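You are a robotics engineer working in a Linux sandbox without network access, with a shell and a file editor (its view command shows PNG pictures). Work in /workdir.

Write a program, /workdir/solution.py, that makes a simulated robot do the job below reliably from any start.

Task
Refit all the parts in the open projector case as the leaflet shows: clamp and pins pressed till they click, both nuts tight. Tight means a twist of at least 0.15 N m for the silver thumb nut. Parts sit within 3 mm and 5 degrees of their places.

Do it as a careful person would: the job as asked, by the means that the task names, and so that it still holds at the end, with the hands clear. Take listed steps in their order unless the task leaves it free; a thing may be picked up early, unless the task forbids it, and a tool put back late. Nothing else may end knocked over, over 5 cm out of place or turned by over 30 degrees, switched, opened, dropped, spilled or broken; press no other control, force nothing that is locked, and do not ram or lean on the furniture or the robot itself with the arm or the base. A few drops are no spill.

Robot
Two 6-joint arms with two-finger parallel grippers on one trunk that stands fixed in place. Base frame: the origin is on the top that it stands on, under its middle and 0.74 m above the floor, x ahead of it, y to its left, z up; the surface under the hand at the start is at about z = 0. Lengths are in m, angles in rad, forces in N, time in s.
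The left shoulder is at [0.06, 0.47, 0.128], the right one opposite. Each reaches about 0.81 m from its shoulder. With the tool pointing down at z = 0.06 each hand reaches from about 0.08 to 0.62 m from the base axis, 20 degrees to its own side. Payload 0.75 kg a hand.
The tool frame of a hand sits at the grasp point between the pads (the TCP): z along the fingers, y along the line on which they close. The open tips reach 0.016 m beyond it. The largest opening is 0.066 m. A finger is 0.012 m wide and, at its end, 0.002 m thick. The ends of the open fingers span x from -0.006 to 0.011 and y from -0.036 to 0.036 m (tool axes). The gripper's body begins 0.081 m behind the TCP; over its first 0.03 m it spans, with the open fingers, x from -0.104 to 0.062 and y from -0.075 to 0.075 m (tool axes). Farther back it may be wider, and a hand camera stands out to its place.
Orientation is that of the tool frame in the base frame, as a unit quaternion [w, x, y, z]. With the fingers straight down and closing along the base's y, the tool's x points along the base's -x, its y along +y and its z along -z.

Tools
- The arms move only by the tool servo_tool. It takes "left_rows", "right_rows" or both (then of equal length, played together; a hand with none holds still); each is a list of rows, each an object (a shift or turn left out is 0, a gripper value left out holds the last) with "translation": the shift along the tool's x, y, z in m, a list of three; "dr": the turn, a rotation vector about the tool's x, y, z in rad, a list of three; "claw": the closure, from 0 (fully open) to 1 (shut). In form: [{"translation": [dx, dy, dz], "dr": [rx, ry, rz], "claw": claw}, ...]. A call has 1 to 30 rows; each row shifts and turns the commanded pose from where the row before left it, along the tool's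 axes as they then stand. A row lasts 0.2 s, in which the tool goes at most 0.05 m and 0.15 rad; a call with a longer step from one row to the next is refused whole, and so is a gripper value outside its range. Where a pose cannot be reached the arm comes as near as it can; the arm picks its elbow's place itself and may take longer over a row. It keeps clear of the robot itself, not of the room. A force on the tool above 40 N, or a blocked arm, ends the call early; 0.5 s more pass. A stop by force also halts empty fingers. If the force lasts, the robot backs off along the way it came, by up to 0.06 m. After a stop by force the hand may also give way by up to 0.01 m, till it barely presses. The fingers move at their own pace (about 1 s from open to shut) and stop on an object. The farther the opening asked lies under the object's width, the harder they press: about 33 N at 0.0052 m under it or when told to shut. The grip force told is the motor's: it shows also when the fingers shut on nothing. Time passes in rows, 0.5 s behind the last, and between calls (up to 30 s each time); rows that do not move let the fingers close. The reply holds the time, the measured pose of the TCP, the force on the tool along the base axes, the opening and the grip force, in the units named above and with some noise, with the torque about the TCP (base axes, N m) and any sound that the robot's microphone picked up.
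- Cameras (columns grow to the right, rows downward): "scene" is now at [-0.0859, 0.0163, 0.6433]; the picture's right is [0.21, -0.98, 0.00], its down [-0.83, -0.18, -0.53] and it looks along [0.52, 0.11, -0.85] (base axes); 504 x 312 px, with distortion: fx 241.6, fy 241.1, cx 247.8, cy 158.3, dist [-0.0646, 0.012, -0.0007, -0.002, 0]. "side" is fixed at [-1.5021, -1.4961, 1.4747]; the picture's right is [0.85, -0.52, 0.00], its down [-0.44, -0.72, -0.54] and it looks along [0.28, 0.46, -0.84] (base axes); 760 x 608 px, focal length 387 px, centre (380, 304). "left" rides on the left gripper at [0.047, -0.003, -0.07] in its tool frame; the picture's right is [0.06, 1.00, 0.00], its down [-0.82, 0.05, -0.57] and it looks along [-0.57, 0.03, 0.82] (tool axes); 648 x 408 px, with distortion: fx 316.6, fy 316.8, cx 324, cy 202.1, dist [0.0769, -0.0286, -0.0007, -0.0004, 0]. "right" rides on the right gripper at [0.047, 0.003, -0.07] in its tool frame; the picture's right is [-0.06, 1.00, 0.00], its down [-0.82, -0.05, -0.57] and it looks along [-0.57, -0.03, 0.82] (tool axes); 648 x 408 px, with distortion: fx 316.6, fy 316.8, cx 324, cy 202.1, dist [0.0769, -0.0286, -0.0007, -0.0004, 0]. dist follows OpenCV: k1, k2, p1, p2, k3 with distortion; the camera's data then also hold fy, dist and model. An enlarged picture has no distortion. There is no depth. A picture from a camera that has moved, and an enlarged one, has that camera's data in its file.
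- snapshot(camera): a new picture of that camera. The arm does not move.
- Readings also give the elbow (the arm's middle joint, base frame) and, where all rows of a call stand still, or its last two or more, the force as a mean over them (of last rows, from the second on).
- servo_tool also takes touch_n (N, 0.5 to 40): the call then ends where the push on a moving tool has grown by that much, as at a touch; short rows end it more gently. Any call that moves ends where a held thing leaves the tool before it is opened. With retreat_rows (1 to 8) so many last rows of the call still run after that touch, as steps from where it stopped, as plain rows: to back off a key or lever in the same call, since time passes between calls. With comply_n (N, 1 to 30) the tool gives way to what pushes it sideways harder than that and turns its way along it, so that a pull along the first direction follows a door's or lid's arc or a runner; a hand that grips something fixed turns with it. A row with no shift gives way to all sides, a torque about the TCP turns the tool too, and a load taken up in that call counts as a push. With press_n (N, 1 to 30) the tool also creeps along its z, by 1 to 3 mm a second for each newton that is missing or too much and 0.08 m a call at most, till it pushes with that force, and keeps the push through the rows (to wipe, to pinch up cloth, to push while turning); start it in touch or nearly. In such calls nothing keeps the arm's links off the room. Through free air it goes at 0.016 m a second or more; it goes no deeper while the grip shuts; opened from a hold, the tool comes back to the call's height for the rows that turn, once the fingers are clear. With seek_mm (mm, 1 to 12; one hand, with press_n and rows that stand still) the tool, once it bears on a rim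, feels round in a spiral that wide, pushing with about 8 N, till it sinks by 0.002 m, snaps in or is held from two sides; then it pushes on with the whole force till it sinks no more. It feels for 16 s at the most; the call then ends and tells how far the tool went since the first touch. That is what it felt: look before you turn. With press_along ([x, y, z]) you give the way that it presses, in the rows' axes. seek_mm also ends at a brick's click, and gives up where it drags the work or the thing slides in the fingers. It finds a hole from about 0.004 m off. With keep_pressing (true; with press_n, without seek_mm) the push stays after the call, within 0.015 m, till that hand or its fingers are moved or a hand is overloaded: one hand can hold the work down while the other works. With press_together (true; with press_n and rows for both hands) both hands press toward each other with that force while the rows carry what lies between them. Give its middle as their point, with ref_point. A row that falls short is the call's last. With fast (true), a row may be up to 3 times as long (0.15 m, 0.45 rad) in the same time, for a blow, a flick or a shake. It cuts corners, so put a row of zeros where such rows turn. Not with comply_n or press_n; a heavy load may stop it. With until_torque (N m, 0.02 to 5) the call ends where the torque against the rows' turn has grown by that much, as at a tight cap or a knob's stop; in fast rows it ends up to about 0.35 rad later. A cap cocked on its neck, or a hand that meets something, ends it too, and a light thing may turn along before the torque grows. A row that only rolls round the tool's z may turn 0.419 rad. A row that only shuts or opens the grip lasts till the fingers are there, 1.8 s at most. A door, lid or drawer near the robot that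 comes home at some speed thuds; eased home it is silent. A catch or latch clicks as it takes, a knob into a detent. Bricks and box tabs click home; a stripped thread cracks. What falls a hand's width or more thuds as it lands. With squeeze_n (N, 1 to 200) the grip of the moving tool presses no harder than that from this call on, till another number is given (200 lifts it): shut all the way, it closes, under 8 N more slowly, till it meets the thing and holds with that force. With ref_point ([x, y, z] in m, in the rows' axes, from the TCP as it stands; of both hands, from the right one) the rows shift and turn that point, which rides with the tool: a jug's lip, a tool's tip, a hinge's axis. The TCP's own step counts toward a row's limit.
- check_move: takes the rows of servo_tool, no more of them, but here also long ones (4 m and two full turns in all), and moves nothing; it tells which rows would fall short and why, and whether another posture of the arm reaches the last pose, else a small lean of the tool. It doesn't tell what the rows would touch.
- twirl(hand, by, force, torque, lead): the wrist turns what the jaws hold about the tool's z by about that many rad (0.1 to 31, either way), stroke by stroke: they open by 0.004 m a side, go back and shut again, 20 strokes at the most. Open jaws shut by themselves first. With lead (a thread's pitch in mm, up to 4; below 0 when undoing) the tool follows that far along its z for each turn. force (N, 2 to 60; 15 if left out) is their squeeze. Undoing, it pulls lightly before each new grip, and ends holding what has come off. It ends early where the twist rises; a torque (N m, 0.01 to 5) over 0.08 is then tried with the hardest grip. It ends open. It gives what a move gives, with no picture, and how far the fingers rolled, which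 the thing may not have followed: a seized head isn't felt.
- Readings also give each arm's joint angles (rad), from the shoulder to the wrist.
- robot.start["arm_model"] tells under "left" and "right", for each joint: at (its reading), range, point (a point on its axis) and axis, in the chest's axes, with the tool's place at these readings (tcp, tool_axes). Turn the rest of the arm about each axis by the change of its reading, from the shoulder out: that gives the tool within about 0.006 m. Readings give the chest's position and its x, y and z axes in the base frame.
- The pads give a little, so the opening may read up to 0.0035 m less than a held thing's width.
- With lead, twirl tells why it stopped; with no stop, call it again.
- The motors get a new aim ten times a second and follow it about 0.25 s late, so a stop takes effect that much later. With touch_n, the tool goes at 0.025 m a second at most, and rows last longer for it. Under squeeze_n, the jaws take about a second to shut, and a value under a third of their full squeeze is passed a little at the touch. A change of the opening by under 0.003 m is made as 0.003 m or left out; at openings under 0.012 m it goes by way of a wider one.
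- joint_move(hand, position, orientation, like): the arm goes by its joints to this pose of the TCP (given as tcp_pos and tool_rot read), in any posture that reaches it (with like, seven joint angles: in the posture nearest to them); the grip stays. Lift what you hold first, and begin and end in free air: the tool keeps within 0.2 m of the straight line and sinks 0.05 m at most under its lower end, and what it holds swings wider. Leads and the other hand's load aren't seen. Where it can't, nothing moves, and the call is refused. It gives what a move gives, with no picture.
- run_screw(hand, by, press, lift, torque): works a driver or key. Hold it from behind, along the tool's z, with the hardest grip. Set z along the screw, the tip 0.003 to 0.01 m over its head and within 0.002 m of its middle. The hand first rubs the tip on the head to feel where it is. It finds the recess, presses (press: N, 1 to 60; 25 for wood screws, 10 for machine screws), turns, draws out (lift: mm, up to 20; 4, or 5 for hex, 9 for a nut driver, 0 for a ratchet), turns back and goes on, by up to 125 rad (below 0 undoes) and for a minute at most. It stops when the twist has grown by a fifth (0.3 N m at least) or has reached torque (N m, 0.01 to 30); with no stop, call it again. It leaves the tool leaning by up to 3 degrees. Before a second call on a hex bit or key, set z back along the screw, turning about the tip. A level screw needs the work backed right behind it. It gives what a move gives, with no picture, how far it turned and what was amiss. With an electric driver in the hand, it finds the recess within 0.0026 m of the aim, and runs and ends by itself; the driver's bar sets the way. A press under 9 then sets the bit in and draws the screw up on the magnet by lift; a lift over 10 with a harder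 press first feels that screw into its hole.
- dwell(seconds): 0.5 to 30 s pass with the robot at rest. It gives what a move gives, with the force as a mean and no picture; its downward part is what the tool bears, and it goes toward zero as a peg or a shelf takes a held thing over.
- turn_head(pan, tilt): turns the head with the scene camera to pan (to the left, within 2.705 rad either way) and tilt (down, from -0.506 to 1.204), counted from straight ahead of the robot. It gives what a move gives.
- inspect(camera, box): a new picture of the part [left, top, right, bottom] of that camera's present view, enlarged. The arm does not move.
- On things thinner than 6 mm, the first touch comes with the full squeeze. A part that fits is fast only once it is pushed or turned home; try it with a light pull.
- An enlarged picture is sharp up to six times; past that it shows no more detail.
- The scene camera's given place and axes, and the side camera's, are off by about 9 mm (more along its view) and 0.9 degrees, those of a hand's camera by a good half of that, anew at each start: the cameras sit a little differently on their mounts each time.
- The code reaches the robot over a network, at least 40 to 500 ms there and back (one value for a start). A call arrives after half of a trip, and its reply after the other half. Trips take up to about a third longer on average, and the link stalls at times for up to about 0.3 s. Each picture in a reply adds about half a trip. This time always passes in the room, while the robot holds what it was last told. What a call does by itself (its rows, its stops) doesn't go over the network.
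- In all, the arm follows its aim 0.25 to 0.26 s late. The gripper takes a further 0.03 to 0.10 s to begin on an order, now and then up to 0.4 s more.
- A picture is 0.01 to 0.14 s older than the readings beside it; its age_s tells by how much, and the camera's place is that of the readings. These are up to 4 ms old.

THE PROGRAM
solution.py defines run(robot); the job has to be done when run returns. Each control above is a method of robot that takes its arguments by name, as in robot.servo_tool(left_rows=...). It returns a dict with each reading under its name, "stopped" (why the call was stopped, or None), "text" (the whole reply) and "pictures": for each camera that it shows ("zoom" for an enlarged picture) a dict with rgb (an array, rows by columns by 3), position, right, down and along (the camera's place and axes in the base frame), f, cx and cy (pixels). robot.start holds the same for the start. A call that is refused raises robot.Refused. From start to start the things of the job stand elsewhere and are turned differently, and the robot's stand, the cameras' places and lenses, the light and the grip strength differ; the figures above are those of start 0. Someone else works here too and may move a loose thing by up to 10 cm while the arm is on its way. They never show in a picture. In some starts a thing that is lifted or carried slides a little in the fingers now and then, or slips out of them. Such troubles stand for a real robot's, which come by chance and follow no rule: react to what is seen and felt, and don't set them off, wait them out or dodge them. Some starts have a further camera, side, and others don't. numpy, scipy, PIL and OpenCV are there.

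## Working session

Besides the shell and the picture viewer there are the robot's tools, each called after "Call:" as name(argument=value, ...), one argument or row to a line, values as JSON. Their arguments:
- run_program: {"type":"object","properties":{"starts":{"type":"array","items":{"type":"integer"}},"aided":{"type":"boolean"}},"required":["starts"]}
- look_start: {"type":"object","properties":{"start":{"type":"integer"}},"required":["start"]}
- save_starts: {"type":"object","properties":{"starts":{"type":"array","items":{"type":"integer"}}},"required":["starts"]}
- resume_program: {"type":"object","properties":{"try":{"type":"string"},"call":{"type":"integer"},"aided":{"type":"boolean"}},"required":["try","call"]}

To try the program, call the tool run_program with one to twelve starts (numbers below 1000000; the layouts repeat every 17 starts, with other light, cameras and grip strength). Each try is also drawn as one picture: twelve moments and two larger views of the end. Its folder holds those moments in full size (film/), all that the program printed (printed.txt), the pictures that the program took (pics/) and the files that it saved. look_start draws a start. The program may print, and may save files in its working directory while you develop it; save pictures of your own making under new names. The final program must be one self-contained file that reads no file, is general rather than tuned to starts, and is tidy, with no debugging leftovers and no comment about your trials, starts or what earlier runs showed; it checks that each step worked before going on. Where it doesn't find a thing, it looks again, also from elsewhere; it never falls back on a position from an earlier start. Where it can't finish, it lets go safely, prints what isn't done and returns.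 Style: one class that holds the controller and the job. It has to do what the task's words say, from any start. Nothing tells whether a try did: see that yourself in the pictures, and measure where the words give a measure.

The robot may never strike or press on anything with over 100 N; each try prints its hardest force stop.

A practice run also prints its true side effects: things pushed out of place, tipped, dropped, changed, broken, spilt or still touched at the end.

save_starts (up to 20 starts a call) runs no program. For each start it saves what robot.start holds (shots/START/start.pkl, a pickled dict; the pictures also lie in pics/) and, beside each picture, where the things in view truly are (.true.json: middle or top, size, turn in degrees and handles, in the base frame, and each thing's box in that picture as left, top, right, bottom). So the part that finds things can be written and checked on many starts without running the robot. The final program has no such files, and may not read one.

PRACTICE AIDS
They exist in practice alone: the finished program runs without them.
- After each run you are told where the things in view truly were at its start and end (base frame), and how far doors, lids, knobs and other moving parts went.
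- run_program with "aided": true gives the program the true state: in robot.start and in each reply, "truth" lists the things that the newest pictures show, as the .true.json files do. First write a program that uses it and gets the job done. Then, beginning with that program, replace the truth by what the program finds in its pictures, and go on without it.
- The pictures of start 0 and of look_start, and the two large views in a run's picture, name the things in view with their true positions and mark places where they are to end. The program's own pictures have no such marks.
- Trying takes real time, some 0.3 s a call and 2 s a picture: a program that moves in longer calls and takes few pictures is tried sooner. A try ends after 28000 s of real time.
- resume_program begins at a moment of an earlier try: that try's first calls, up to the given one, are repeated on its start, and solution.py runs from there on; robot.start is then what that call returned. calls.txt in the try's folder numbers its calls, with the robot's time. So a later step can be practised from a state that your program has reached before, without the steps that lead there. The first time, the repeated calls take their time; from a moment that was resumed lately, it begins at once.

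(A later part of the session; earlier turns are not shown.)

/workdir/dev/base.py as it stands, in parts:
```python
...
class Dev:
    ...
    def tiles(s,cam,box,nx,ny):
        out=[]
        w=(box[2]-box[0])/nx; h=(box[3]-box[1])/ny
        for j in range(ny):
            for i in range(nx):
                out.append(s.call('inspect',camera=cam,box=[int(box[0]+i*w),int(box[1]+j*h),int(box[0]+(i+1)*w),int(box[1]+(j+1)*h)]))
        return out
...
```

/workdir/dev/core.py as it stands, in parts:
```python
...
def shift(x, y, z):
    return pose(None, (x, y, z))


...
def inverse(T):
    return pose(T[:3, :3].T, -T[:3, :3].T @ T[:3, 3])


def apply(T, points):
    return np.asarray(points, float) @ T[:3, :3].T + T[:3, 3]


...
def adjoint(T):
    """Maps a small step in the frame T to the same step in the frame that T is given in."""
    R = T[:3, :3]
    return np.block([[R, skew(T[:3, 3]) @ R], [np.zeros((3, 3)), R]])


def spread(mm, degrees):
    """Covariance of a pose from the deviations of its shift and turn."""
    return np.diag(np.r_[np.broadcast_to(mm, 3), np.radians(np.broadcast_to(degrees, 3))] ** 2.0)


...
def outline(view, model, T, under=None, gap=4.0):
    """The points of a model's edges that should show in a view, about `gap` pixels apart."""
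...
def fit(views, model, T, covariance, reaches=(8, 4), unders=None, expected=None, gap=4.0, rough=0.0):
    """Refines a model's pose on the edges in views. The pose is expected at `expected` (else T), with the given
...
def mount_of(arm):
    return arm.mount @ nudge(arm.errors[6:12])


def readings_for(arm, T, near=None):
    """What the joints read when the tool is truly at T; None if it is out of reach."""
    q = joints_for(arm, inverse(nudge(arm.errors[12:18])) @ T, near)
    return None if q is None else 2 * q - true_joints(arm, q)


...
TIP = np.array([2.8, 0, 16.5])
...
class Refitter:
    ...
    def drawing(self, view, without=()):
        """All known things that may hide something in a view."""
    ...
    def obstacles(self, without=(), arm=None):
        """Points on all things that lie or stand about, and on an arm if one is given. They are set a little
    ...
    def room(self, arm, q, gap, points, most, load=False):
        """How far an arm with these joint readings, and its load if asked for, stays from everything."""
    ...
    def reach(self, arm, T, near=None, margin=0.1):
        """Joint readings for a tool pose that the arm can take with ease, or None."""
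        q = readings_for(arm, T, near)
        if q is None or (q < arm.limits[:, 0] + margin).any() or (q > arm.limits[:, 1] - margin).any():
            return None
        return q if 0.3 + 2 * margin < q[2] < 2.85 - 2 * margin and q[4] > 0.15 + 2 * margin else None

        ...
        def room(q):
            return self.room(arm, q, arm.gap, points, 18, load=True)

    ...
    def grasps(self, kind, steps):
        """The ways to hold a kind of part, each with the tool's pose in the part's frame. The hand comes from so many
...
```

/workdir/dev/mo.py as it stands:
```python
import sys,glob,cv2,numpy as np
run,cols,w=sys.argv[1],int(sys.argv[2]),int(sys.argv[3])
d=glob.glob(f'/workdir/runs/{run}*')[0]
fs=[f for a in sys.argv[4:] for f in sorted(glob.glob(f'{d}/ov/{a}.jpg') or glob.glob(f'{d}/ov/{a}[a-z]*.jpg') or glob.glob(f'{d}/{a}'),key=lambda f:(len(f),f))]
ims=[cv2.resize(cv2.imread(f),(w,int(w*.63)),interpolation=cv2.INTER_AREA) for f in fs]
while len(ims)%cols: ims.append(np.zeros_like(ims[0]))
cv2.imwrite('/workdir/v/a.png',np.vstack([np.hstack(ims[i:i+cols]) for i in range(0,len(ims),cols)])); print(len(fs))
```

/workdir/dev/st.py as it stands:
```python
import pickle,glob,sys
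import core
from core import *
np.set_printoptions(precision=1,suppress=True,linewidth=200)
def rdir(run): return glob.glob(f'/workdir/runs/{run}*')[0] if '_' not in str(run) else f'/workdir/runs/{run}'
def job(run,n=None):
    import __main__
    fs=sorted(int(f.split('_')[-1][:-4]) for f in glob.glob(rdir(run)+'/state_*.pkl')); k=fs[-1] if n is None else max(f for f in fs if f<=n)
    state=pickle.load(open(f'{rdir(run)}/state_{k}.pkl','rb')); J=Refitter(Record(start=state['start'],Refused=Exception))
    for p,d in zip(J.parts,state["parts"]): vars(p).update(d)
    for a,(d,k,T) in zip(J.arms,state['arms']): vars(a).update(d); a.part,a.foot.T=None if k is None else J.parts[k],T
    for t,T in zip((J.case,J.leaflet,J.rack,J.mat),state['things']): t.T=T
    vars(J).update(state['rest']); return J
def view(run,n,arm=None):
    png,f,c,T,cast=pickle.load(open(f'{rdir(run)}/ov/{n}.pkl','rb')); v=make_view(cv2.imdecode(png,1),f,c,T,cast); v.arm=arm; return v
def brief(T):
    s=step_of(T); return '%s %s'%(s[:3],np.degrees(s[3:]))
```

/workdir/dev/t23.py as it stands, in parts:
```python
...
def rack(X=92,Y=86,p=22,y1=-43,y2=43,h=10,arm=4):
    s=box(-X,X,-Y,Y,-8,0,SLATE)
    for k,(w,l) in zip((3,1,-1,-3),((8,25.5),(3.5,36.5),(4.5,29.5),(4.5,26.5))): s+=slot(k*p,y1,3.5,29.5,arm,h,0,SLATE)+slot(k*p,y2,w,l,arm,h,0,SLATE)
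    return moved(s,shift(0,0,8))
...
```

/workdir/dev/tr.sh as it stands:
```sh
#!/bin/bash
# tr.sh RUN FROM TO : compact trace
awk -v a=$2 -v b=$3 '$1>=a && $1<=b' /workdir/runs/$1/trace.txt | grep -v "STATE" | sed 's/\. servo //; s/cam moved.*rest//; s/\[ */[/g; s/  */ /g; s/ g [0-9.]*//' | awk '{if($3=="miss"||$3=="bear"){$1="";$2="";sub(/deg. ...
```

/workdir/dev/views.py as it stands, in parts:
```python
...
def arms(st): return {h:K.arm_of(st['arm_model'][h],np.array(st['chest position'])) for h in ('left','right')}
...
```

View /workdir/v/a.png

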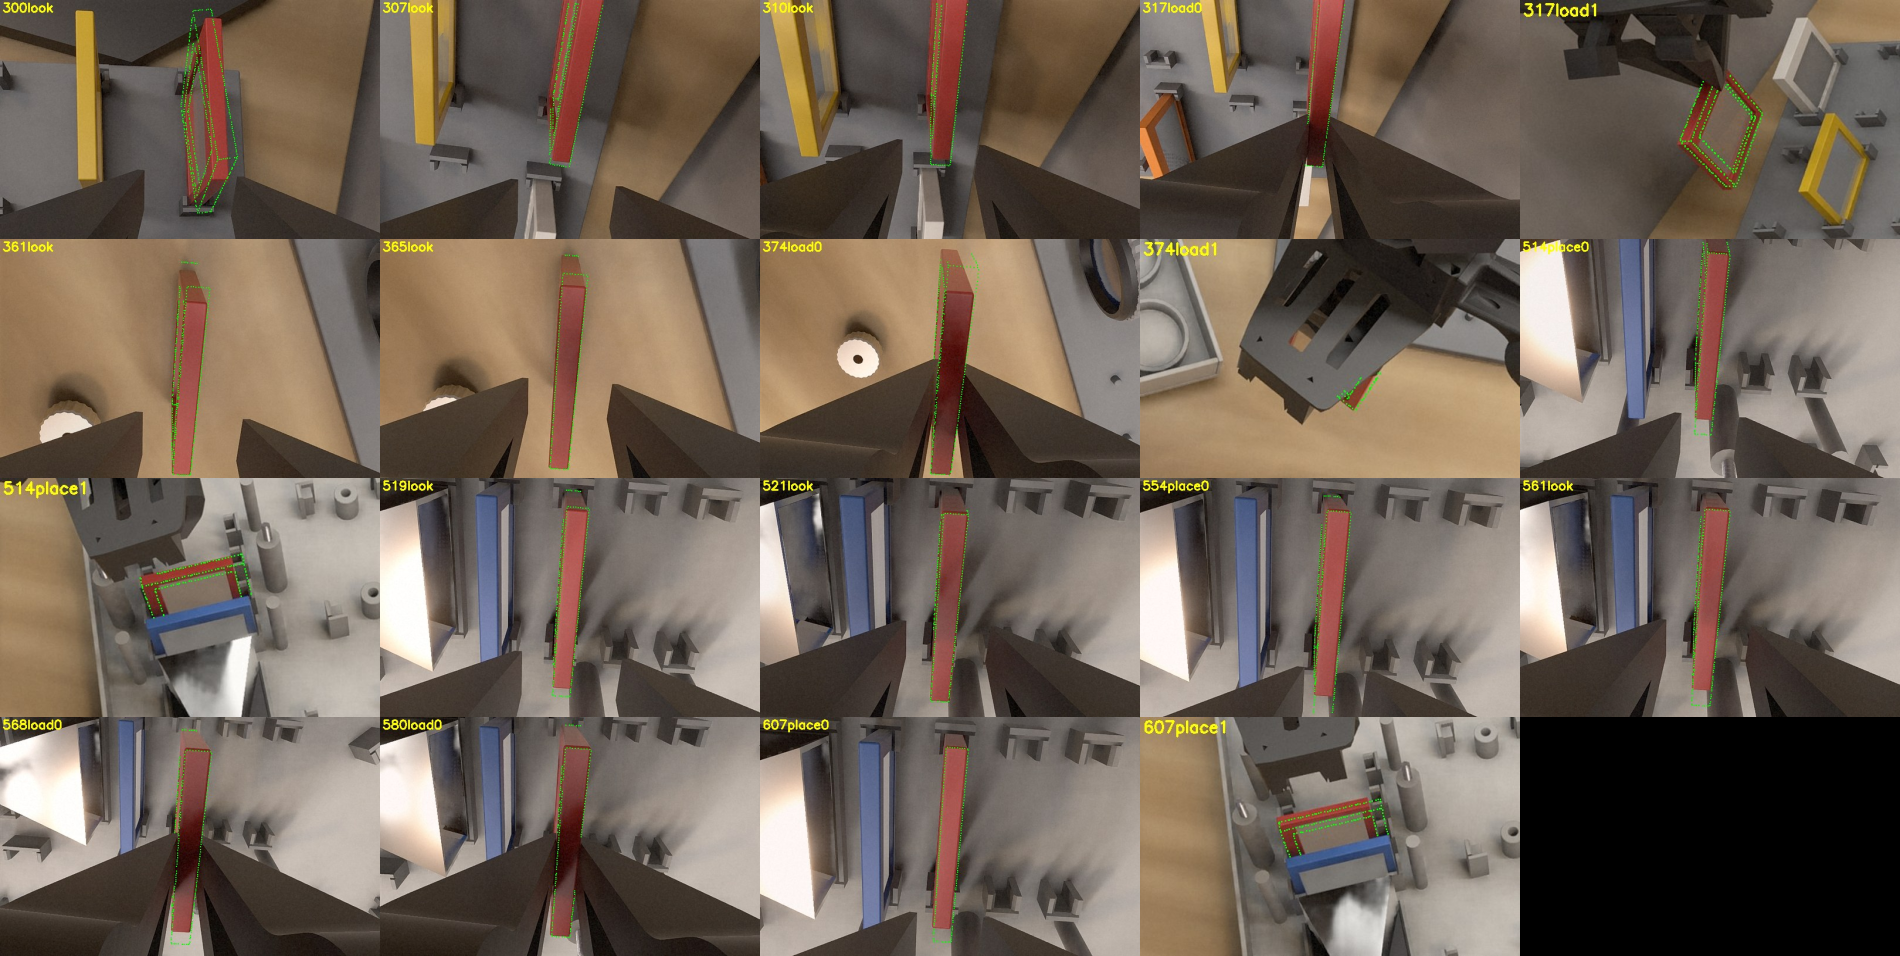

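```bash
cd /workdir/dev; export OMP_NUM_THREADS=1 OPENBLAS_NUM_THREADS=1; cat > t55.py <<'E'
from st import *
for n in (100,188,214,236,256,276,296,304,318):
    J=job('026_start5',n); p=J.parts[3]
    print(n, apply(p.T,p.kind.model.middle), np.round(p.T[:3,:3].T.ravel(),2).tolist(), 'q %.2f'%p.quality, 'rack',J.rack.T[:3,3], len(J.strange))
J=job('026_start5',214); p=J.parts[3]; pts=J.obstacles([p]); c=apply(p.T,p.kind.model.middle)
print(J.walls); print(J.strange[np.linalg.norm((J.strange-c)[:,:2],axis=1)<100].max(0) if len(J.strange) else '')
arm=J.arms[0]
for g in J.grasps(p.kind,16):
    for S in p.kind.symmetries:
        T=p.T@S@g.T
        if T[2,2]<-0.85:
            q=J.reach(arm,T); q0=readings_for(arm,T)
            print(T[:3,3],'%.2f'%T[2,2],None if q0 is None else np.round(q0,2).tolist(), None if q is None else '%.1f'%J.room(arm,q,21,pts,12))
E
python t55.py 2>&1 | head -40
```

```text
100 [191.7 538.   34. ] [-0.26, 0.97, 0.0, -0.97, -0.26, 0.0, 0.0, -0.0, 1.0] q 0.60 rack [251.2 485.1   8. ] 8388
188 [191.7 538.   34. ] [-0.26, 0.97, 0.0, -0.97, -0.26, 0.0, 0.0, -0.0, 1.0] q 0.60 rack [251.2 485.1   8. ] 8388
214 [191.7 538.   34. ] [-0.26, 0.97, 0.0, -0.97, -0.26, 0.0, 0.0, -0.0, 1.0] q 0.60 rack [251.2 485.1   8. ] 8388
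236 [191.6 538.1  34. ] [-0.25, 0.97, 0.0, -0.97, -0.25, 0.0, 0.0, -0.0, 1.0] q 0.60 rack [251.2 485.1   8. ] 8198
256 [191.6 538.   34. ] [0.25, -0.97, 0.0, 0.97, 0.25, -0.0, 0.0, 0.0, 1.0] q 0.59 rack [251.2 485.1   8. ] 8246
276 [191.7 538.3  34. ] [0.25, -0.97, -0.0, 0.97, 0.25, -0.0, 0.0, -0.0, 1.0] q 0.59 rack [251.2 485.1   8. ] 8343
296 [187.8 530.3  43.6] [-0.16, 0.98, 0.1, 0.08, 0.12, -0.99, -0.98, -0.15, -0.09] q 0.58 rack [251.2 485.1   8. ] 8366
304 [196.  538.2  42.9] [0.34, -0.94, -0.06, 0.09, 0.1, -0.99, 0.94, 0.33, 0.11] q 0.35 rack [251.2 485.1   8. ] 8366
318 [195.1 540.5  86.7] [0.23, -0.97, -0.12, 0.04, 0.14, -0.99, 0.97, 0.22, 0.07] q 0.57 rack [251.2 485.1   8. ] 8366
[(array([1., 0., 0.]), np.float64(776.0)), (array([0., 1., 0.]), np.float64(623.0))]
Traceback (most recent call last):
  File "/workdir/dev/t55.py", line 6, in <module>
    print(J.walls); print(J.strange[np.linalg.norm((J.strange-c)[:,:2],axis=1)<100].max(0) if len(J.strange) else '')
                          ~~~~~~~~~~~~~~~~~~~~~~~~~~~~~~~~~~~~~~~~~~~~~~~~~~~~~~~~~~~~~^^^
ValueError: zero-size array to reduction operation maximum which has no identity
```

```bash
cd /workdir/dev; export OMP_NUM_THREADS=1 OPENBLAS_NUM_THREADS=1; sed -i 's/^print(J.walls);.*$/print(J.walls)/; s/^for n in (100,188,214,236,256,276,296,304,318):/for n in ():/' t55.py; sed -i 's/if T\[2,2\]<-0.85:/if T[2,2]<-0.72:/' t55.py; python t55.py 2>&1 | head -40; python - <<'E'
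from st import *
J=job('023_start5',200); p=J.parts[3]; print(apply(p.T,p.kind.model.middle), J.walls, J.arms[0].errors[:6], J.arms[0].foot.T[:3,3])
J=job('026_start5',214); print(J.arms[0].errors[:6], J.arms[0].foot.T[:3,3])
E
grep "PLAN red" /workdir/runs/023_start5/trace.txt
```

```text
[(array([1., 0., 0.]), np.float64(776.0)), (array([0., 1., 0.]), np.float64(623.0))]
[194.5 538.6  65.5] -1.00 [-0.53, -0.53, 2.63, 0.02, 1.04, -0.28] -0.1
[189.1 537.2  65.5] -1.00 [-0.54, -0.55, 2.64, 0.02, 1.05, 2.85] 1.4
[198.5 539.7  63.5] -0.92 [-0.44, -0.19, 2.43, -0.05, 1.29, -0.16] -10.9
[185.  536.1  63.5] -0.92 [-0.82, -0.91, 2.86, 0.28, 0.87, 2.43] None
[193.5 538.4  65.7] -0.92 [-0.45, -0.21, 2.44, -0.05, 1.3, 2.97] None
[190.  537.4  65.7] -0.92 [-0.78, -0.89, 2.84, 0.27, 0.85, -0.67] None
[190.  537.5  25.7] -0.92 [-0.79, -0.73, 2.95, 0.36, 0.61, -0.78] None
[193.5 538.4  25.7] -0.92 [-0.45, -0.09, 2.5, -0.05, 1.13, 2.99] None
[185.  536.2  23.5] -0.92 [-0.82, -0.75, 2.96, 0.37, 0.62, 2.32] None
[198.5 539.8  23.5] -0.92 [-0.44, -0.07, 2.48, -0.05, 1.12, -0.15] -10.9
[194.4 538.7  25.5] -1.00 [-0.53, -0.4, 2.71, 0.02, 0.83, -0.28] None
[189.  537.3  25.5] -1.00 [-0.54, -0.43, 2.73, 0.02, 0.84, 2.85] None
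[210.  542.7  65.5] -1.00 [-0.51, -0.46, 2.59, 0.02, 1.02, -0.26] -4.3
[173.6 533.1  65.5] -1.00 [-0.57, -0.62, 2.68, 0.02, 1.08, 2.82] None
[204.5 541.3  65.5] -1.00 [-0.51, -0.49, 2.6, 0.02, 1.03, 2.87] -2.8
[179.  534.5  65.5] -1.00 [-0.56, -0.6, 2.67, 0.02, 1.07, -0.31] None
[214.  543.8  63.5] -0.92 [-0.43, -0.14, 2.38, -0.04, 1.3, -0.15] -15.1
[169.5 532.   63.6] -0.92 [-0.94, -1.0, 2.88, 0.31, 0.97, 2.31] None
[209.  542.5  65.7] -0.92 [-0.44, -0.16, 2.39, -0.04, 1.3, 2.98] None
[174.6 533.4  65.7] -0.92 [-0.9, -0.98, 2.87, 0.3, 0.95, -0.78] None
[174.5 533.4  25.7] -0.92 [-0.9, -0.83, 2.98, 0.37, 0.7, -0.89] None
[208.9 542.5  25.7] -0.92 [-0.44, -0.05, 2.44, -0.05, 1.14, 3.0] None
[169.5 532.1  23.6] -0.92 [-0.95, -0.86, 2.99, 0.39, 0.73, 2.2] None
[213.9 543.9  23.5] -0.92 [-0.43, -0.03, 2.43, -0.05, 1.13, -0.14] -15.1
[178.9 534.6  25.5] -1.00 [-0.56, -0.47, 2.76, 0.02, 0.86, -0.31] None
[204.5 541.3  25.5] -1.00 [-0.51, -0.36, 2.68, 0.02, 0.82, 2.87] None
[173.5 533.2  25.5] -1.00 [-0.57, -0.49, 2.77, 0.02, 0.87, 2.82] None
[209.9 542.8  25.5] -1.00 [-0.51, -0.34, 2.67, 0.02, 0.82, -0.26] None
[183.  535.7  23.5] -0.92 [-0.46, -0.12, 2.54, -0.06, 1.11, -0.16] -6.7
[200.4 540.3  23.5] -0.92 [-0.73, -0.66, 2.93, 0.35, 0.54, 2.4] None
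[178.  534.3  25.7] -0.92 [-0.46, -0.14, 2.55, -0.06, 1.12, 2.98] None
[205.4 541.6  25.7] -0.92 [-0.71, -0.64, 2.91, 0.34, 0.53, -0.71] None
[205.5 541.5  65.7] -0.92 [-0.7, -0.8, 2.82, 0.25, 0.78, -0.59] None
[178.1 534.3  65.7] -0.92 [-0.46, -0.26, 2.49, -0.05, 1.3, 2.96] None
[200.5 540.2  63.5] -0.92 [-0.73, -0.82, 2.83, 0.26, 0.79, 2.52] None
[183.1 535.6  63.5] -0.92 [-0.46, -0.24, 2.48, -0.05, 1.29, -0.17] -6.6
[191.  540.7  38.5] -1.00 [-0.55, -0.46, 2.69, 0.02, 0.91, 1.27] None
[192.4 535.2  38.5] -1.00 [-0.52, -0.46, 2.7, 0.02, 0.91, -1.84] None
[189.6 545.8  36.3] -0.92 [-0.97, -0.25, 2.6, 0.36, 1.07, 0.65] -79.2
[191.7 537.9  34. ] [(array([1., 0., 0.]), np.float64(776.0)), (array([0., 1., 0.]), np.float64(623.0))] [ 0.  0.  0. -0. -0.  0.] [ 58.3 459.8  -0.3]
[ 0.  0.  0. -0. -0.  0.] [ 58.2 459.7  -0.2]
190 327 PLAN red glass ('pick_up', 'left', 'cost 2.1', 'tilt 22', 'gap', 21.0) 1s
203 347 PLAN red glass ('fit_in', 'left', 'cost 2.4', 'tilt 22', 'gap', 13.0) 0s
```

```bash
cd /workdir/dev; ./tr.sh 026_start7 1000 1010 150; ./tr.sh 026_start7 1030 1040 150; python mo.py 026_start7 3 520 '100[0-9]look' '103[0-9]look' '106[0-9]look' | tail -1; grep -n "def board_shape" -A12 scenery.py
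```

```text
1000  PLAN main board ('drag', 'right', 'cost 0.0', 'tilt 49', 'gap', 0) 5s
1001  . joint l [283.4 334.4 80.1] F [2.6 -1.5 0.2] gap 43.3
1002  l 13 [297.2 415.7 300.8] F [0.3 -1.2 -4. ] gap 43.3
1003  r 1 [281.2 -458.2 304.1] F [1.4 -0.4 0.1] gap 40.6
1004  . joint r [281.2 -458.1 304.1] F [2.8 1.4 1.7] gap 40.6
1005  r 23 [629.3 15.5 65.9] F [1.6 1.4 1.3] gap 40.6
1006  look main board True 0.51 [0.6 -0.6 -0.2] [-0.1 0.2 -0.6]
1007  r 1 [628.3 14.8 57.4] F [-4.7 -5.5 0.2] gap 0.0
1008  r 3 [629.5 18.7 46.5] F [1.7 1.1 2.3] gap 0.0 |  miss [0.8 -0.7 0.1] 
1009  r 27 [575.4 66. 34.7] F [4.1 4.7 -1.6] gap 0.0
1010  r 6 [573.6 65.6 64.6] F [0.2 0. -3.1] gap 0.0 |  miss [2.4 -0.3 5.2] 
1010  LOOK ROUND, missing ['main board']


1030  PLAN main board ('drag', 'right', 'cost 0.0', 'tilt 49', 'gap', 0) 6s
1031  r 1 [281.8 -457.3 303.5] F [0.3 0.3 -1.7] gap 40.2
1032  . joint r [281.8 -457.3 303.6] F [0.9 0.1 -0.9] gap 40.2
1033  r 23 [629.5 15.8 64.5] F [-5.5 -4.4 1.7] gap 40.2
1034  look main board True 0.52 [0.6 -0.7 -0.1] [-0.2 0.1 -0.5]
1035  r 1 [628.5 17.5 58. ] F [5.9 6.1 -0.4] gap 0.0
1036  r 3 [629.3 17.7 42.3] F [-0.3 0.5 0.9] gap 0.0 |  miss [1.2 0.4 4.4] 
1037  r 2 [630.1 17.1 42.5] F [5.5 4.7 -4.6] gap 0.0 |  miss [0.3 1.1 4.2] 
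1038  r 2 [630.6 16.9 50. ] F [13.3 11.1 -1.2] gap 0.0 |  miss [-0.1 1.1 -3.3] 
1039  r 27 [576.8 67.6 36.8] F [8.2 10. -3. ] gap 0.0
1040  r 6 [577. 69.1 70. ] F [2.4 3.2 -2.7] gap 0.0 |  miss [0.6 -2.8 1.8] 
1040  LOOK ROUND, missing ['main board']

3
137:def board_shape():
138-    shape = box(-46, 46, -26, 26, 0, 1.8, (52, 98, 58)) + box(-12, 12, -12, 12, 1.8, 4.5, MIRROR)
139-    for y in np.linspace(-12, 10.7, 7):
140-        shape += box(-12, 12, y, y + 1.3, 4.5, 18, MIRROR)
141-    half = rod(3.1, 0, 1.85, MIRROR, (36, 0), sides=16) + box(14, 32, -21, -16, 1.8, 4.4, (208, 187, 160))
142-    half += box(16, 28, 13, 22, 1.8, 3, (56, 53, 48))
143-    return shape + half + moved(half, turn('z', 180))
144-
145-
146-def pin_shape():
147-    return lathe([(1, -10), (2.4, -7.6), (2.4, 0), (7, 0), (7, 2), (6, 3), (6, 12), (7, 13), (7, 14.6), (6.6, 15)],
148-                 (94, 46, 98), sides=32)
149-
```

View /workdir/v/a.png

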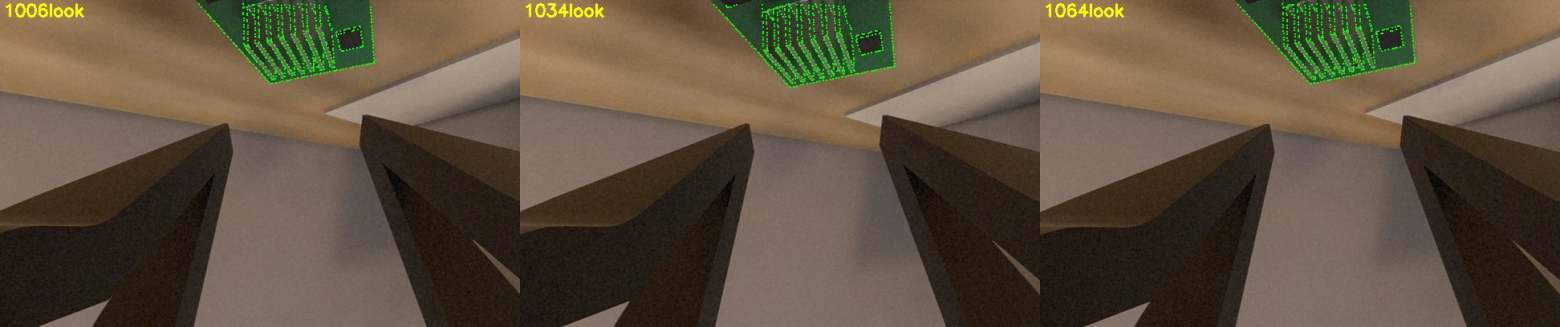

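```bash
cd /workdir/dev; ./tr.sh 026_start8 409 426 130 | grep -v " joint "| tail -9; ./tr.sh 026_start8 498 650 130 | grep -v " case \| joint " | awk '$1<562 || $1>612'
```

```text
420  l 3 [110.1 -163.1 33.3] F [-1.6 13.3 -1. ] gap 60.5 |  miss [-0.6 -1.1 -0.4] 
421  l 1 [110.3 -165.6 33.7] F [-2. 13.9 -1.4] gap 45.2
422  l 2 [110.3 -165.6 33.7] F [-2. 13.7 -0.4] gap 45.2
422  TROUBLE the left arm cannot go on in a line
423  l 1 [110.3 -165.7 33.7] F [-1.4 11.2 -0.2] gap 45.2
424  l 8 [109.9 -163.7 73.9] F [-1.7 12.5 -2.4] gap 45.2 |  miss [0.4 -1.9 4.8] 
425  r 1 [299.6 -435.6 303.6] F [1.4 0. -0.4] gap 59.3
426  PLAN lens barrel ('fit_in', 'left', 'cost 1.8', 'tilt 22', 'gap', 53.0) 0s


498  PLAN clamp ('pick_up', 'right', 'cost 3.1', 'tilt 13', 'gap', 20.0) 7s
500  l 24 [303.1 435.7 301.2] F [5.3 0. 3.5] gap 12.9
501  r 1 [299. -436.1 305.2] F [0. -1.8 -0.4] gap 20.3
503  r 19 [292.2 -18. 73.5] F [-2.8 -7.1 0.4] gap 20.3
504  look clamp True 0.81 [1.9 0.5 -1.5] [-3.1 0.2 2.5]
505  r 5 [291.3 -26.3 47.8] F [0.6 1.8 2.1] gap 20.3 |  miss [-0.5 -0.2 1.4] 
506  look clamp True 0.69 [0.1 0.8 0.2] [-0.2 0. -0. ]
507  r 3 [291. -28. 37.9] F [-0.9 0. 2.3] gap 20.3 |  miss [-1.2 -0.5 -1.7] 
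508  r 1 [290.8 -28.3 36.9] F [5.4 9.6 -1.4] gap 20.3 |  miss [-1.1 -0.1 1. ] 
509  r 3 [288.9 -30.7 27.2] F [-0.3 1.1 2.4] gap 20.3 |  miss [0.2 1. 1.2] 
510  r 1 [288.8 -31.2 26.5] F [0.9 1.6 5.2] gap 3.9
511  r 2 [288.8 -31.2 26.5] F [1.6 2.7 5.6] gap 3.9
512  r 7 [288.6 -30.7 80.5] F [0.4 1.6 -3.9] gap 3.9 |  miss [0.3 -0.6 1.1] 
514  load 0.67 [0.3 0.1 0.5] [-0.1 0. 0. ]
515  PLAN clamp ('hand_over', 'left', 'cost 4.7', 'tilt 45', 'gap', 27.0) 3s
517  r 17 [265.1 -95.5 71.2] F [3.7 3. -2.3] Mz 0.13 gap 3.9
519  load 0.69 [0.1 -0.1 0.1] [0.3 -0.3 -0.2]
520  l 1 [301.4 437. 300.9] F [1.4 -0.1 -0.4] gap 26.9
522  l 18 [295.8 -1.3 150.7] F [-0.2 2. 2.2] Mz -0.13 gap 26.9
523  look clamp True 0.88 [0.7 0.4 2.1] [-0.4 -0.2 -0. ]
524  l 5 [295.5 -27.2 136.4] F [-2.9 5.3 -0.5] Mz -0.10 gap 26.9 |  miss [0.2 1.1 -1.9] 
525  look clamp True 0.84 [-0.9 -0. -0.4] [-0. 1.5 0.5]
526  l 4 [297.7 -38. 123.8] F [-2.6 4.8 1. ] Mz -0.14 gap 26.9 |  miss [-1.9 0.6 -1. ] 
527  l 1 [296.6 -38.1 122. ] F [4.8 -5.9 -1.3] gap 26.9 |  miss [-0.8 0.7 1.8] 
528  l 3 [296.9 -43.4 119.1] F [-4.1 4.5 0.4] gap 26.9 |  miss [-0.1 0.2 -1.5] 
529  l 1 [298.2 -43.6 118.9] F [-1.3 3. 0.2] Mz -0.15 gap 14.8
530  l 2 [298.3 -43.6 118.9] F [-0.8 2.4 1.4] Mz -0.19 gap 14.8
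531  r 1 [266.6 -97.3 72.5] F [2.1 2.1 -2.1] gap 16.0
532  r 8 [267.3 -137. 111.9] F [4.2 3.9 -2.1] Mz -0.15 gap 16.0 |  miss [-0.1 0.9 -0.6] 
534  r 23 [300.2 -436. 301.7] F [1.7 0.4 -2.2] gap 16.0
536  load 0.76 [1.5 -0.2 0.2] [0.9 0.4 0.3]
537  PLAN clamp ('fit_in', 'left', 'cost 2.1', 'tilt 22', 'gap', 23.0) 0s
539  l 30 [457.7 60.6 143.3] F [-0.7 1.1 2.3] gap 14.8
540  l 3 [457.7 60.9 130.7] F [1.5 -1.6 3.6] gap 14.8
543  load 0.73 [0.2 0. 1.6] [-0. -5.2 0.1]
544  l 6 [455.9 59.9 95.5] F [1. -1.8 1.7] gap 14.8 |  miss [-0.1 0.3 2.5] 
547  load 0.79 [1.2 0. 0.6] [0. -1.4 0. ]
548  l 3 [453.1 60.5 90. ] F [6.2 -9.4 -0.4] Mz 0.09 gap 14.8 |  miss [1.2 -0.5 1.4] 
549  l 1 [453.5 59.7 90.6] F [-3.6 3.4 -0.2] Mz 0.11 gap 14.8 |  miss [0.8 0.4 -0.7] 
550  l 1 [454.3 58.6 92.7] F [-3.5 6. -0.7] Mz -0.10 gap 14.8 |  miss [-0.1 1.5 -2.2] 
551  l 2 [454.2 59.5 93.1] F [-4.3 5. -2. ] Mz -0.10 gap 14.8 |  miss [0.1 0.6 -0.3] 
552  l 1 [453.2 61.1 91.5] F [2.8 -2.4 0.1] gap 14.8 |  miss [1.1 -1.1 1.6] 
553  l 2 [455. 59.4 91.9] F [-0.8 0.8 1.4] Mz 0.13 gap 14.8 |  miss [-0.3 0.1 -3.8] 
554  l 2 [454.7 60.2 89.8] F [1.2 -2.8 1.4] gap 14.8 |  miss [-0.3 -0.3 -1. ] 
555  l 2 [455.2 60.5 88.9] F [0.9 -1.8 4.8] Mz 0.12 gap 14.8 |  miss [-1.1 -0.5 -2.3] 
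556  l 2 [454.5 61.2 86.8] F [0.3 0.5 1.8] gap 14.8 |  miss [-0.9 -1.4 -1. ] 
557  l 2 [455.6 59.8 87.6] F [-2. 1.9 0.6] Mz 0.10 gap 14.8 |  miss [-2.2 -0.3 -3.9] 
558  l 2 [454. 61. 84.1] F [3.3 -5. 0.9] gap 14.8 |  miss [-1.3 -1.4 0.4] 
559  l 2 [454. 60.6 84.4] F [-4.3 6.1 -0.9] gap 14.8 |  miss [-1.3 -1.3 -3.4] 
560  l 2 [454.1 60.5 84.6] F [-4.1 6.9 -1.2] gap 14.8 |  miss [-1.4 -1.4 -3.3] 
561  l 1 [451.2 62.3 80.2] F [1.3 1.7 5.3] Mz -0.25 gap 14.8 |  bear 6 [5.1 -2. -2.9]
613  l 1 [447.4 57.8 79.9] F [3.3 1.3 22.7] gap 15.2 |  bear 18 [6.6 2.2 -2.7]
614  l 1 [447.4 57.8 79.8] F [8.1 -2.1 28.5] Mz -0.11 gap 15.2 |  bear 22 [6.7 2.2 -2.6]
615  l 1 [446.1 57.7 78.6] F [8.9 -4.5 30.7] gap 15.6 |  bear 26 [8.6 2.6 -1.3]
616  l 1 [445.8 57.6 78.3] F [6.5 -1.2 30.7] gap 15.2 |  bear 26 [8.9 2.8 -1. ]
617  l 1 [445.7 57.8 78. ] F [4.9 3.1 28.4] gap 15.2 |  bear 30 [9.6 2.8 -0.7]
618  l 2 [438.4 54.3 59.7] F [4. -4.3 -2.4] gap 14.8 |  bear 0 [16.2 3.1 17.5]
619  l 10 [440. 48.5 99.4] F [-1.5 2.1 -3.8] gap 14.8 |  miss [12.2 11.1 -1.2] 
622  load 0.26 [-1.2 -0. -0.4] [0.1 47.9 0.1]
622  TROUBLE the left arm cannot go on in a line
623  l 1 [440.4 48.4 100.6] F [0.4 0.9 -2.9] gap 14.8
624  l 8 [438.1 46.5 148.8] F [-8.8 10.8 -4.1] gap 14.8 |  miss [2.2 2.2 -3.2] 
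625  r 1 [299. -436.6 305.8] F [-0.2 -0.1 -0.3] gap 16.0
626  PLAN clamp ('fit_in', 'left', 'cost 5.0', 'tilt 40', 'gap', 23.0) 0s
628  l 30 [497.7 62.8 135.8] F [1.5 -1.1 3.2] Mz 0.15 gap 14.8
629  l 2 [497.9 62.3 130.6] F [0.5 -1.9 2.8] Mz 0.11 gap 14.8
632  load 0.60 [-3.5 -0. 7.5] [-0.4 24.1 0.4]
633  PLAN clamp ('hand_over', 'right', 'cost 3.7', 'tilt 45', 'gap', 16.0) 28s
635  l 30 [252.5 -67. 88. ] F [1.1 -1.8 1.8] Mz -0.16 gap 14.8
636  l 1 [252. -66.4 84.8] F [0.1 -0.6 2.5] Mz -0.16 gap 14.8
638  load 0.43 [1.1 -2.9 4.6] [3.8 18.1 1.2]
638  TROUBLE the clamp has turned in the fingers
639  l 1 [251.9 -66. 84.1] F [0.5 -0.2 2.4] Mz -0.16 gap 14.8
640  r 1 [299. -436.6 305.8] F [-0.3 0.3 -0.1] gap 16.0
641  PLAN clamp ('hand_over', 'right', 'cost 3.7', 'tilt 47', 'gap', 16.0) 23s
643  l 4 [259.1 -70.3 82.7] F [-2.5 5.1 1.3] Mz -0.14 gap 14.8
645  load 0.42 [-1.8 0.1 1. ] [-0.3 -0.7 0.6]
647  r 16 [300.9 -107.1 131. ] F [0.7 0.1 2.8] Mz 0.12 gap 16.0
648  look clamp False 0.26 [0. 0. 0.] [-0. -0. -0.]
648  TROUBLE the clamp is not where it was
649  l 1 [260.3 -70.8 82.8] F [-1.5 2.8 1.4] Mz -0.09 gap 14.8
650  r 1 [300.7 -107.1 130.5] F [1.1 -0.1 2.9] gap 16.0
```

```bash
cd /workdir/dev; python mo.py 026_start8 4 440 '51[0-9]load0' '52[0-9]look' '53[0-9]load*' '54[0-9]load*' '6[0-3][0-9]load*' '64[0-9]look' | tail -1; grep -n "def clamp_shape" -A12 scenery.py
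```

```text
19
110:def clamp_shape():
111-    outline = [(-30, 0), (-25, 0), (-25, 52.2), (25, 52.2), (25, 0), (30, 0), (30, 61), (-30, 61)]
112-    return prism(outline, 'y', -7.8, 7.8, (215, 192, 168))
113-
114-
115-def fan_shape():
116-    a = np.arange(24) * np.pi / 12
117-    circle = np.c_[np.cos(a), np.sin(a)]
118-    square = circle / np.abs(circle).max(1, keepdims=True) * 25
119-    rings = [np.c_[np.full(24, x), ring + (0, 25)]
120-             for x, ring in ((-7.5, square), (7.5, square), (7.5, circle * 23.6), (-7.5, circle * 23.6))]
121-    return loft(rings, BLACK, closed=True) + rod(9, -6, 6, BLACK, (0, 25), 'x', 16)
122-
```

View /workdir/v/a.png

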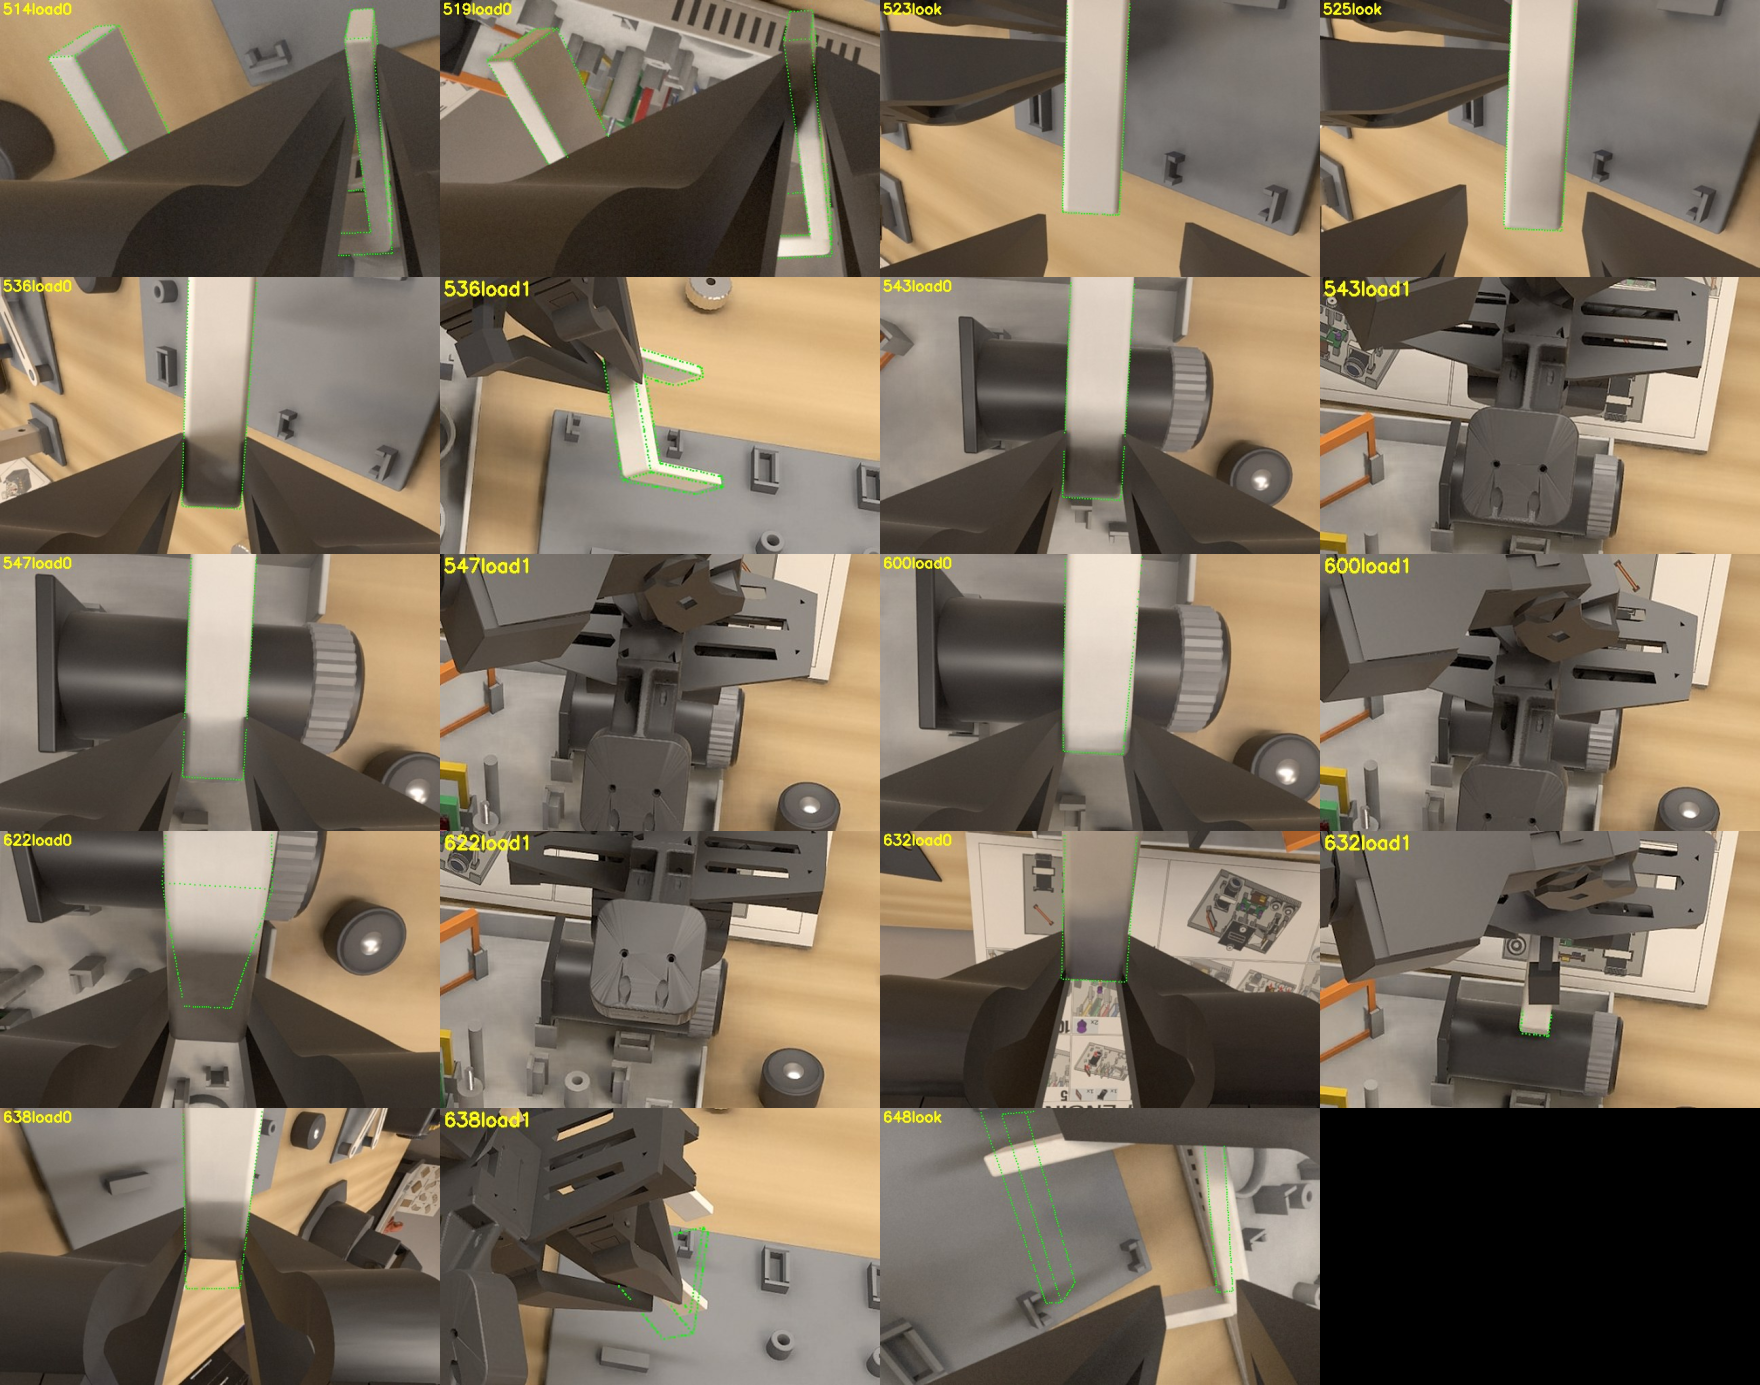

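```bash
cd /workdir/dev; export OMP_NUM_THREADS=1 OPENBLAS_NUM_THREADS=1; ./tr.sh 026_start8 561 612 110 | grep -v " joint " | awk '{print}' | sed -n '1,14p;34,52p'; cat > t56.py <<'E'
from st import *
run='026_start8'; J=job(run,537); arm=J.arms[0]; part=arm.part; m=part.kind.model; tiles=[]
for n in (535,542,546):
    v=view(run,n,arm); tool=v.T@inverse(mount_of(arm)); arm.q=readings_for(arm,tool); T=tool@arm.hold; part.T=T
    under=J.drawing(v,[part])
    def refined(start,mm,deg,reaches):
        A=adjoint(inverse(start)@tool@shift(*TIP)); return fit([v],m,start,A@spread(mm,deg)@A.T,reaches,[under],rough=0.25)
    firm=refined(T,(0.6,0.4,0.6),(1,1,0.7),(12,6,4)); loose=refined(T,(4,0.5,4),(2,10,1.5),(24,14,8,5,4))
    for f in (firm,loose):
        foot=m.middle*(1,1,0); S=np.c_[np.eye(3),-np.cross(np.eye(3),foot).T*-1]
        print(n,'%.3f'%f.score,f.count,brief(inverse(shift(*TIP))@inverse(tool)@f.T@inverse(arm.hold)@shift(*TIP)),'foot',apply(inverse(tool)@f.T,foot)-apply(arm.hold,foot),'sd',np.sqrt(np.diag(f.covariance))*(1,1,1,57,57,57))
    im=(255*(v.rgb/255.)**0.7).astype(np.uint8)
    for TT,c in ((T,(255,0,0)),(loose.T,(0,255,0))):
        for u in outline(v,m,TT,under,gap=6).uv:
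            x,y=np.round(u).astype(int); im[y:y+2,x:x+2]=c
    h,w=im.shape[:2]; tiles.append(im[:,w//2-200:w//2+200])
cv2.imwrite('/workdir/v/a.png',np.hstack(tiles)[:,:,::-1])
E
python t56.py
```

```text
561  l 1 [451.2 62.3 80.2] F [1.3 1.7 5.3] Mz -0.25 gap 14.8 |  bear 6 [5.1 -2. -2.9]
562  l 1 [451.3 61.5 79.9] F [-1.6 2.2 10.3] gap 14.8 |  bear 6 [5.1 -0.9 -2.6]
563  l 1 [451.6 61.3 79.8] F [-0.4 2.2 17. ] Mz -0.15 gap 14.8 |  bear 10 [5.5 -0.2 -2.2]
564  l 1 [451.7 61.4 79.5] F [4.2 1.7 21.8] Mz -0.38 gap 14.8 |  bear 14 [7. 0.9 -1.3]
565  l 1 [451.7 61.4 79.5] F [7.4 -3.8 23. ] Mz -0.29 gap 14.8 |  bear 14 [7. 0.9 -1.3]
566  l 1 [450.7 61.4 78.4] F [9.4 -3.9 26. ] Mz -0.39 gap 15.2 |  bear 18 [9.2 1.5 0.2]
567  l 1 [450.6 61.4 78.3] F [9.7 -5.1 28.4] Mz -0.39 gap 15.2 |  bear 18 [9.4 1.5 0.4]
568  l 1 [444.3 63.3 67.2] F [10.9 -5.9 28.5] Mz -0.27 gap 15.2 |  bear 22 [18.4 -0.5 12.3]
569  l 2 [449.4 59.4 66.9] F [-4.5 2. 4.4] Mz 0.17 gap 15.2 |  bear 0 [5.6 1.1 9.8]
570  l 7 [453.5 58.7 95.9] F [-0.1 -0.8 -4.3] gap 15.2 |  miss [0.7 1.4 1.5] 
571  case l [0.1 0.2 0.2] [0. -0. -0.]
573  load 0.55 [5.5 -0.4 0.3] [-0. -1. -0.5]
574  l 4 [450. 61.1 87.5] F [0.5 -2.1 0.8] gap 15.2 |  miss [-0.8 -1.6 1.5] 
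594  l 1 [445.2 61.9 71.8] F [4. -2.8 4.3] gap 15.2 |  bear 6 [6.9 -1.4 3.5]
595  l 1 [444.4 61.5 66.3] F [-1.2 4. 4.8] gap 15.2 |  bear 6 [8.1 -1.3 9.1]
596  l 1 [446.3 59.6 67. ] F [-1.9 0.3 1.9] Mz 0.22 gap 15.2 |  bear 0 [4. 0.4 7.5]
597  l 7 [448.7 58.6 96.8] F [1.2 -1.4 -4.2] gap 15.2 |  miss [0.5 1.1 -1.8] 
598  case l [0.3 0. -0.3] [0. -0.2 0.2]
600  load 0.60 [2.6 -0. 0.2] [-0.4 21.8 0.6]
601  l 26 [459.6 63.8 95.3] F [4.4 -1.9 2.4] gap 15.2 |  miss [-7.6 -4.4 -3.2] 
602  l 4 [457.9 64.8 96.6] F [-4.5 10.3 -3.5] gap 15.2 |  miss [-5.8 -5.5 -1.3] 
603  l 4 [453.8 61.8 88.6] F [7.2 -4.1 4.8] gap 15.2 |  miss [-1.7 -2.5 3.5] 
604  l 2 [453. 61.9 88.2] F [-2.9 6.4 0.7] gap 15.2 |  miss [-0.9 -2.6 0.4] 
605  l 2 [452.8 60.1 88.2] F [-1.1 5.3 -2.5] gap 15.2 |  miss [-0.7 -0.7 -0. ] 
606  l 2 [450.5 58.9 85.1] F [7.7 -2.9 3.2] gap 15.2 |  miss [1.3 0.2 -0.1] 
607  l 2 [450.1 57.7 85. ] F [-1.9 5.5 0.7] gap 15.2 |  miss [2.4 1.6 -3.1] 
608  l 3 [450.1 57.7 84.9] F [-4.3 7.2 1.4] gap 15.2 |  miss [3.2 2.4 -3.1] 
609  l 1 [447. 58.3 80.3] F [-1.9 6.2 3.8] gap 15.2 |  bear 6 [6.4 0.3 -3.1]
610  l 1 [447.4 57.7 80. ] F [3.8 -1.7 14.8] gap 15.2 |  bear 6 [5.7 1.4 -2.8]
611  l 1 [447.5 57.7 80. ] F [6.7 -3.5 16.3] gap 15.2 |  bear 10 [5.6 1.8 -2.8]
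612  l 1 [447.4 57.7 80. ] F [-0.4 5.5 15.3] Mz -0.09 gap 15.2 |  bear 14 [6.1 1.8 -2.8]

535 0.774 174 [ 0. -0.  0.] [-0. -0.  0.] foot [ 0. -0.  0.] sd [1.  1.  0.6 0.9 1.  0.5]
535 0.781 170 [ 0.6 -0.   0.8] [-0.1  0.8 -0. ] foot [1.4 0.  0.8] sd [5.3 1.9 1.7 1.8 5.5 0.6]
542 0.483 172 [ 0.1 -0.1  0.1] [ 0.1 -0.1 -0.2] foot [ 0.  -0.2  0.1] sd [1.  1.  0.6 0.9 1.  0.6]
542 0.729 166 [0.2 0.  1.6] [-0.  -5.2  0. ] foot [-4.9  0.   0.9] sd [6.1 1.9 1.8 1.8 6.  0.7]
546 0.498 173 [-0.  -0.1  0. ] [ 0.1 -0.  -0.2] foot [-0.  -0.2  0. ] sd [1.1 1.  0.6 0.9 1.  0.6]
546 0.776 167 [1.4 0.  2.3] [ 0.  -5.4  0.1] foot [-3.9 -0.   1.6] sd [6.1 1.9 1.8 1.8 6.  0.6]
```

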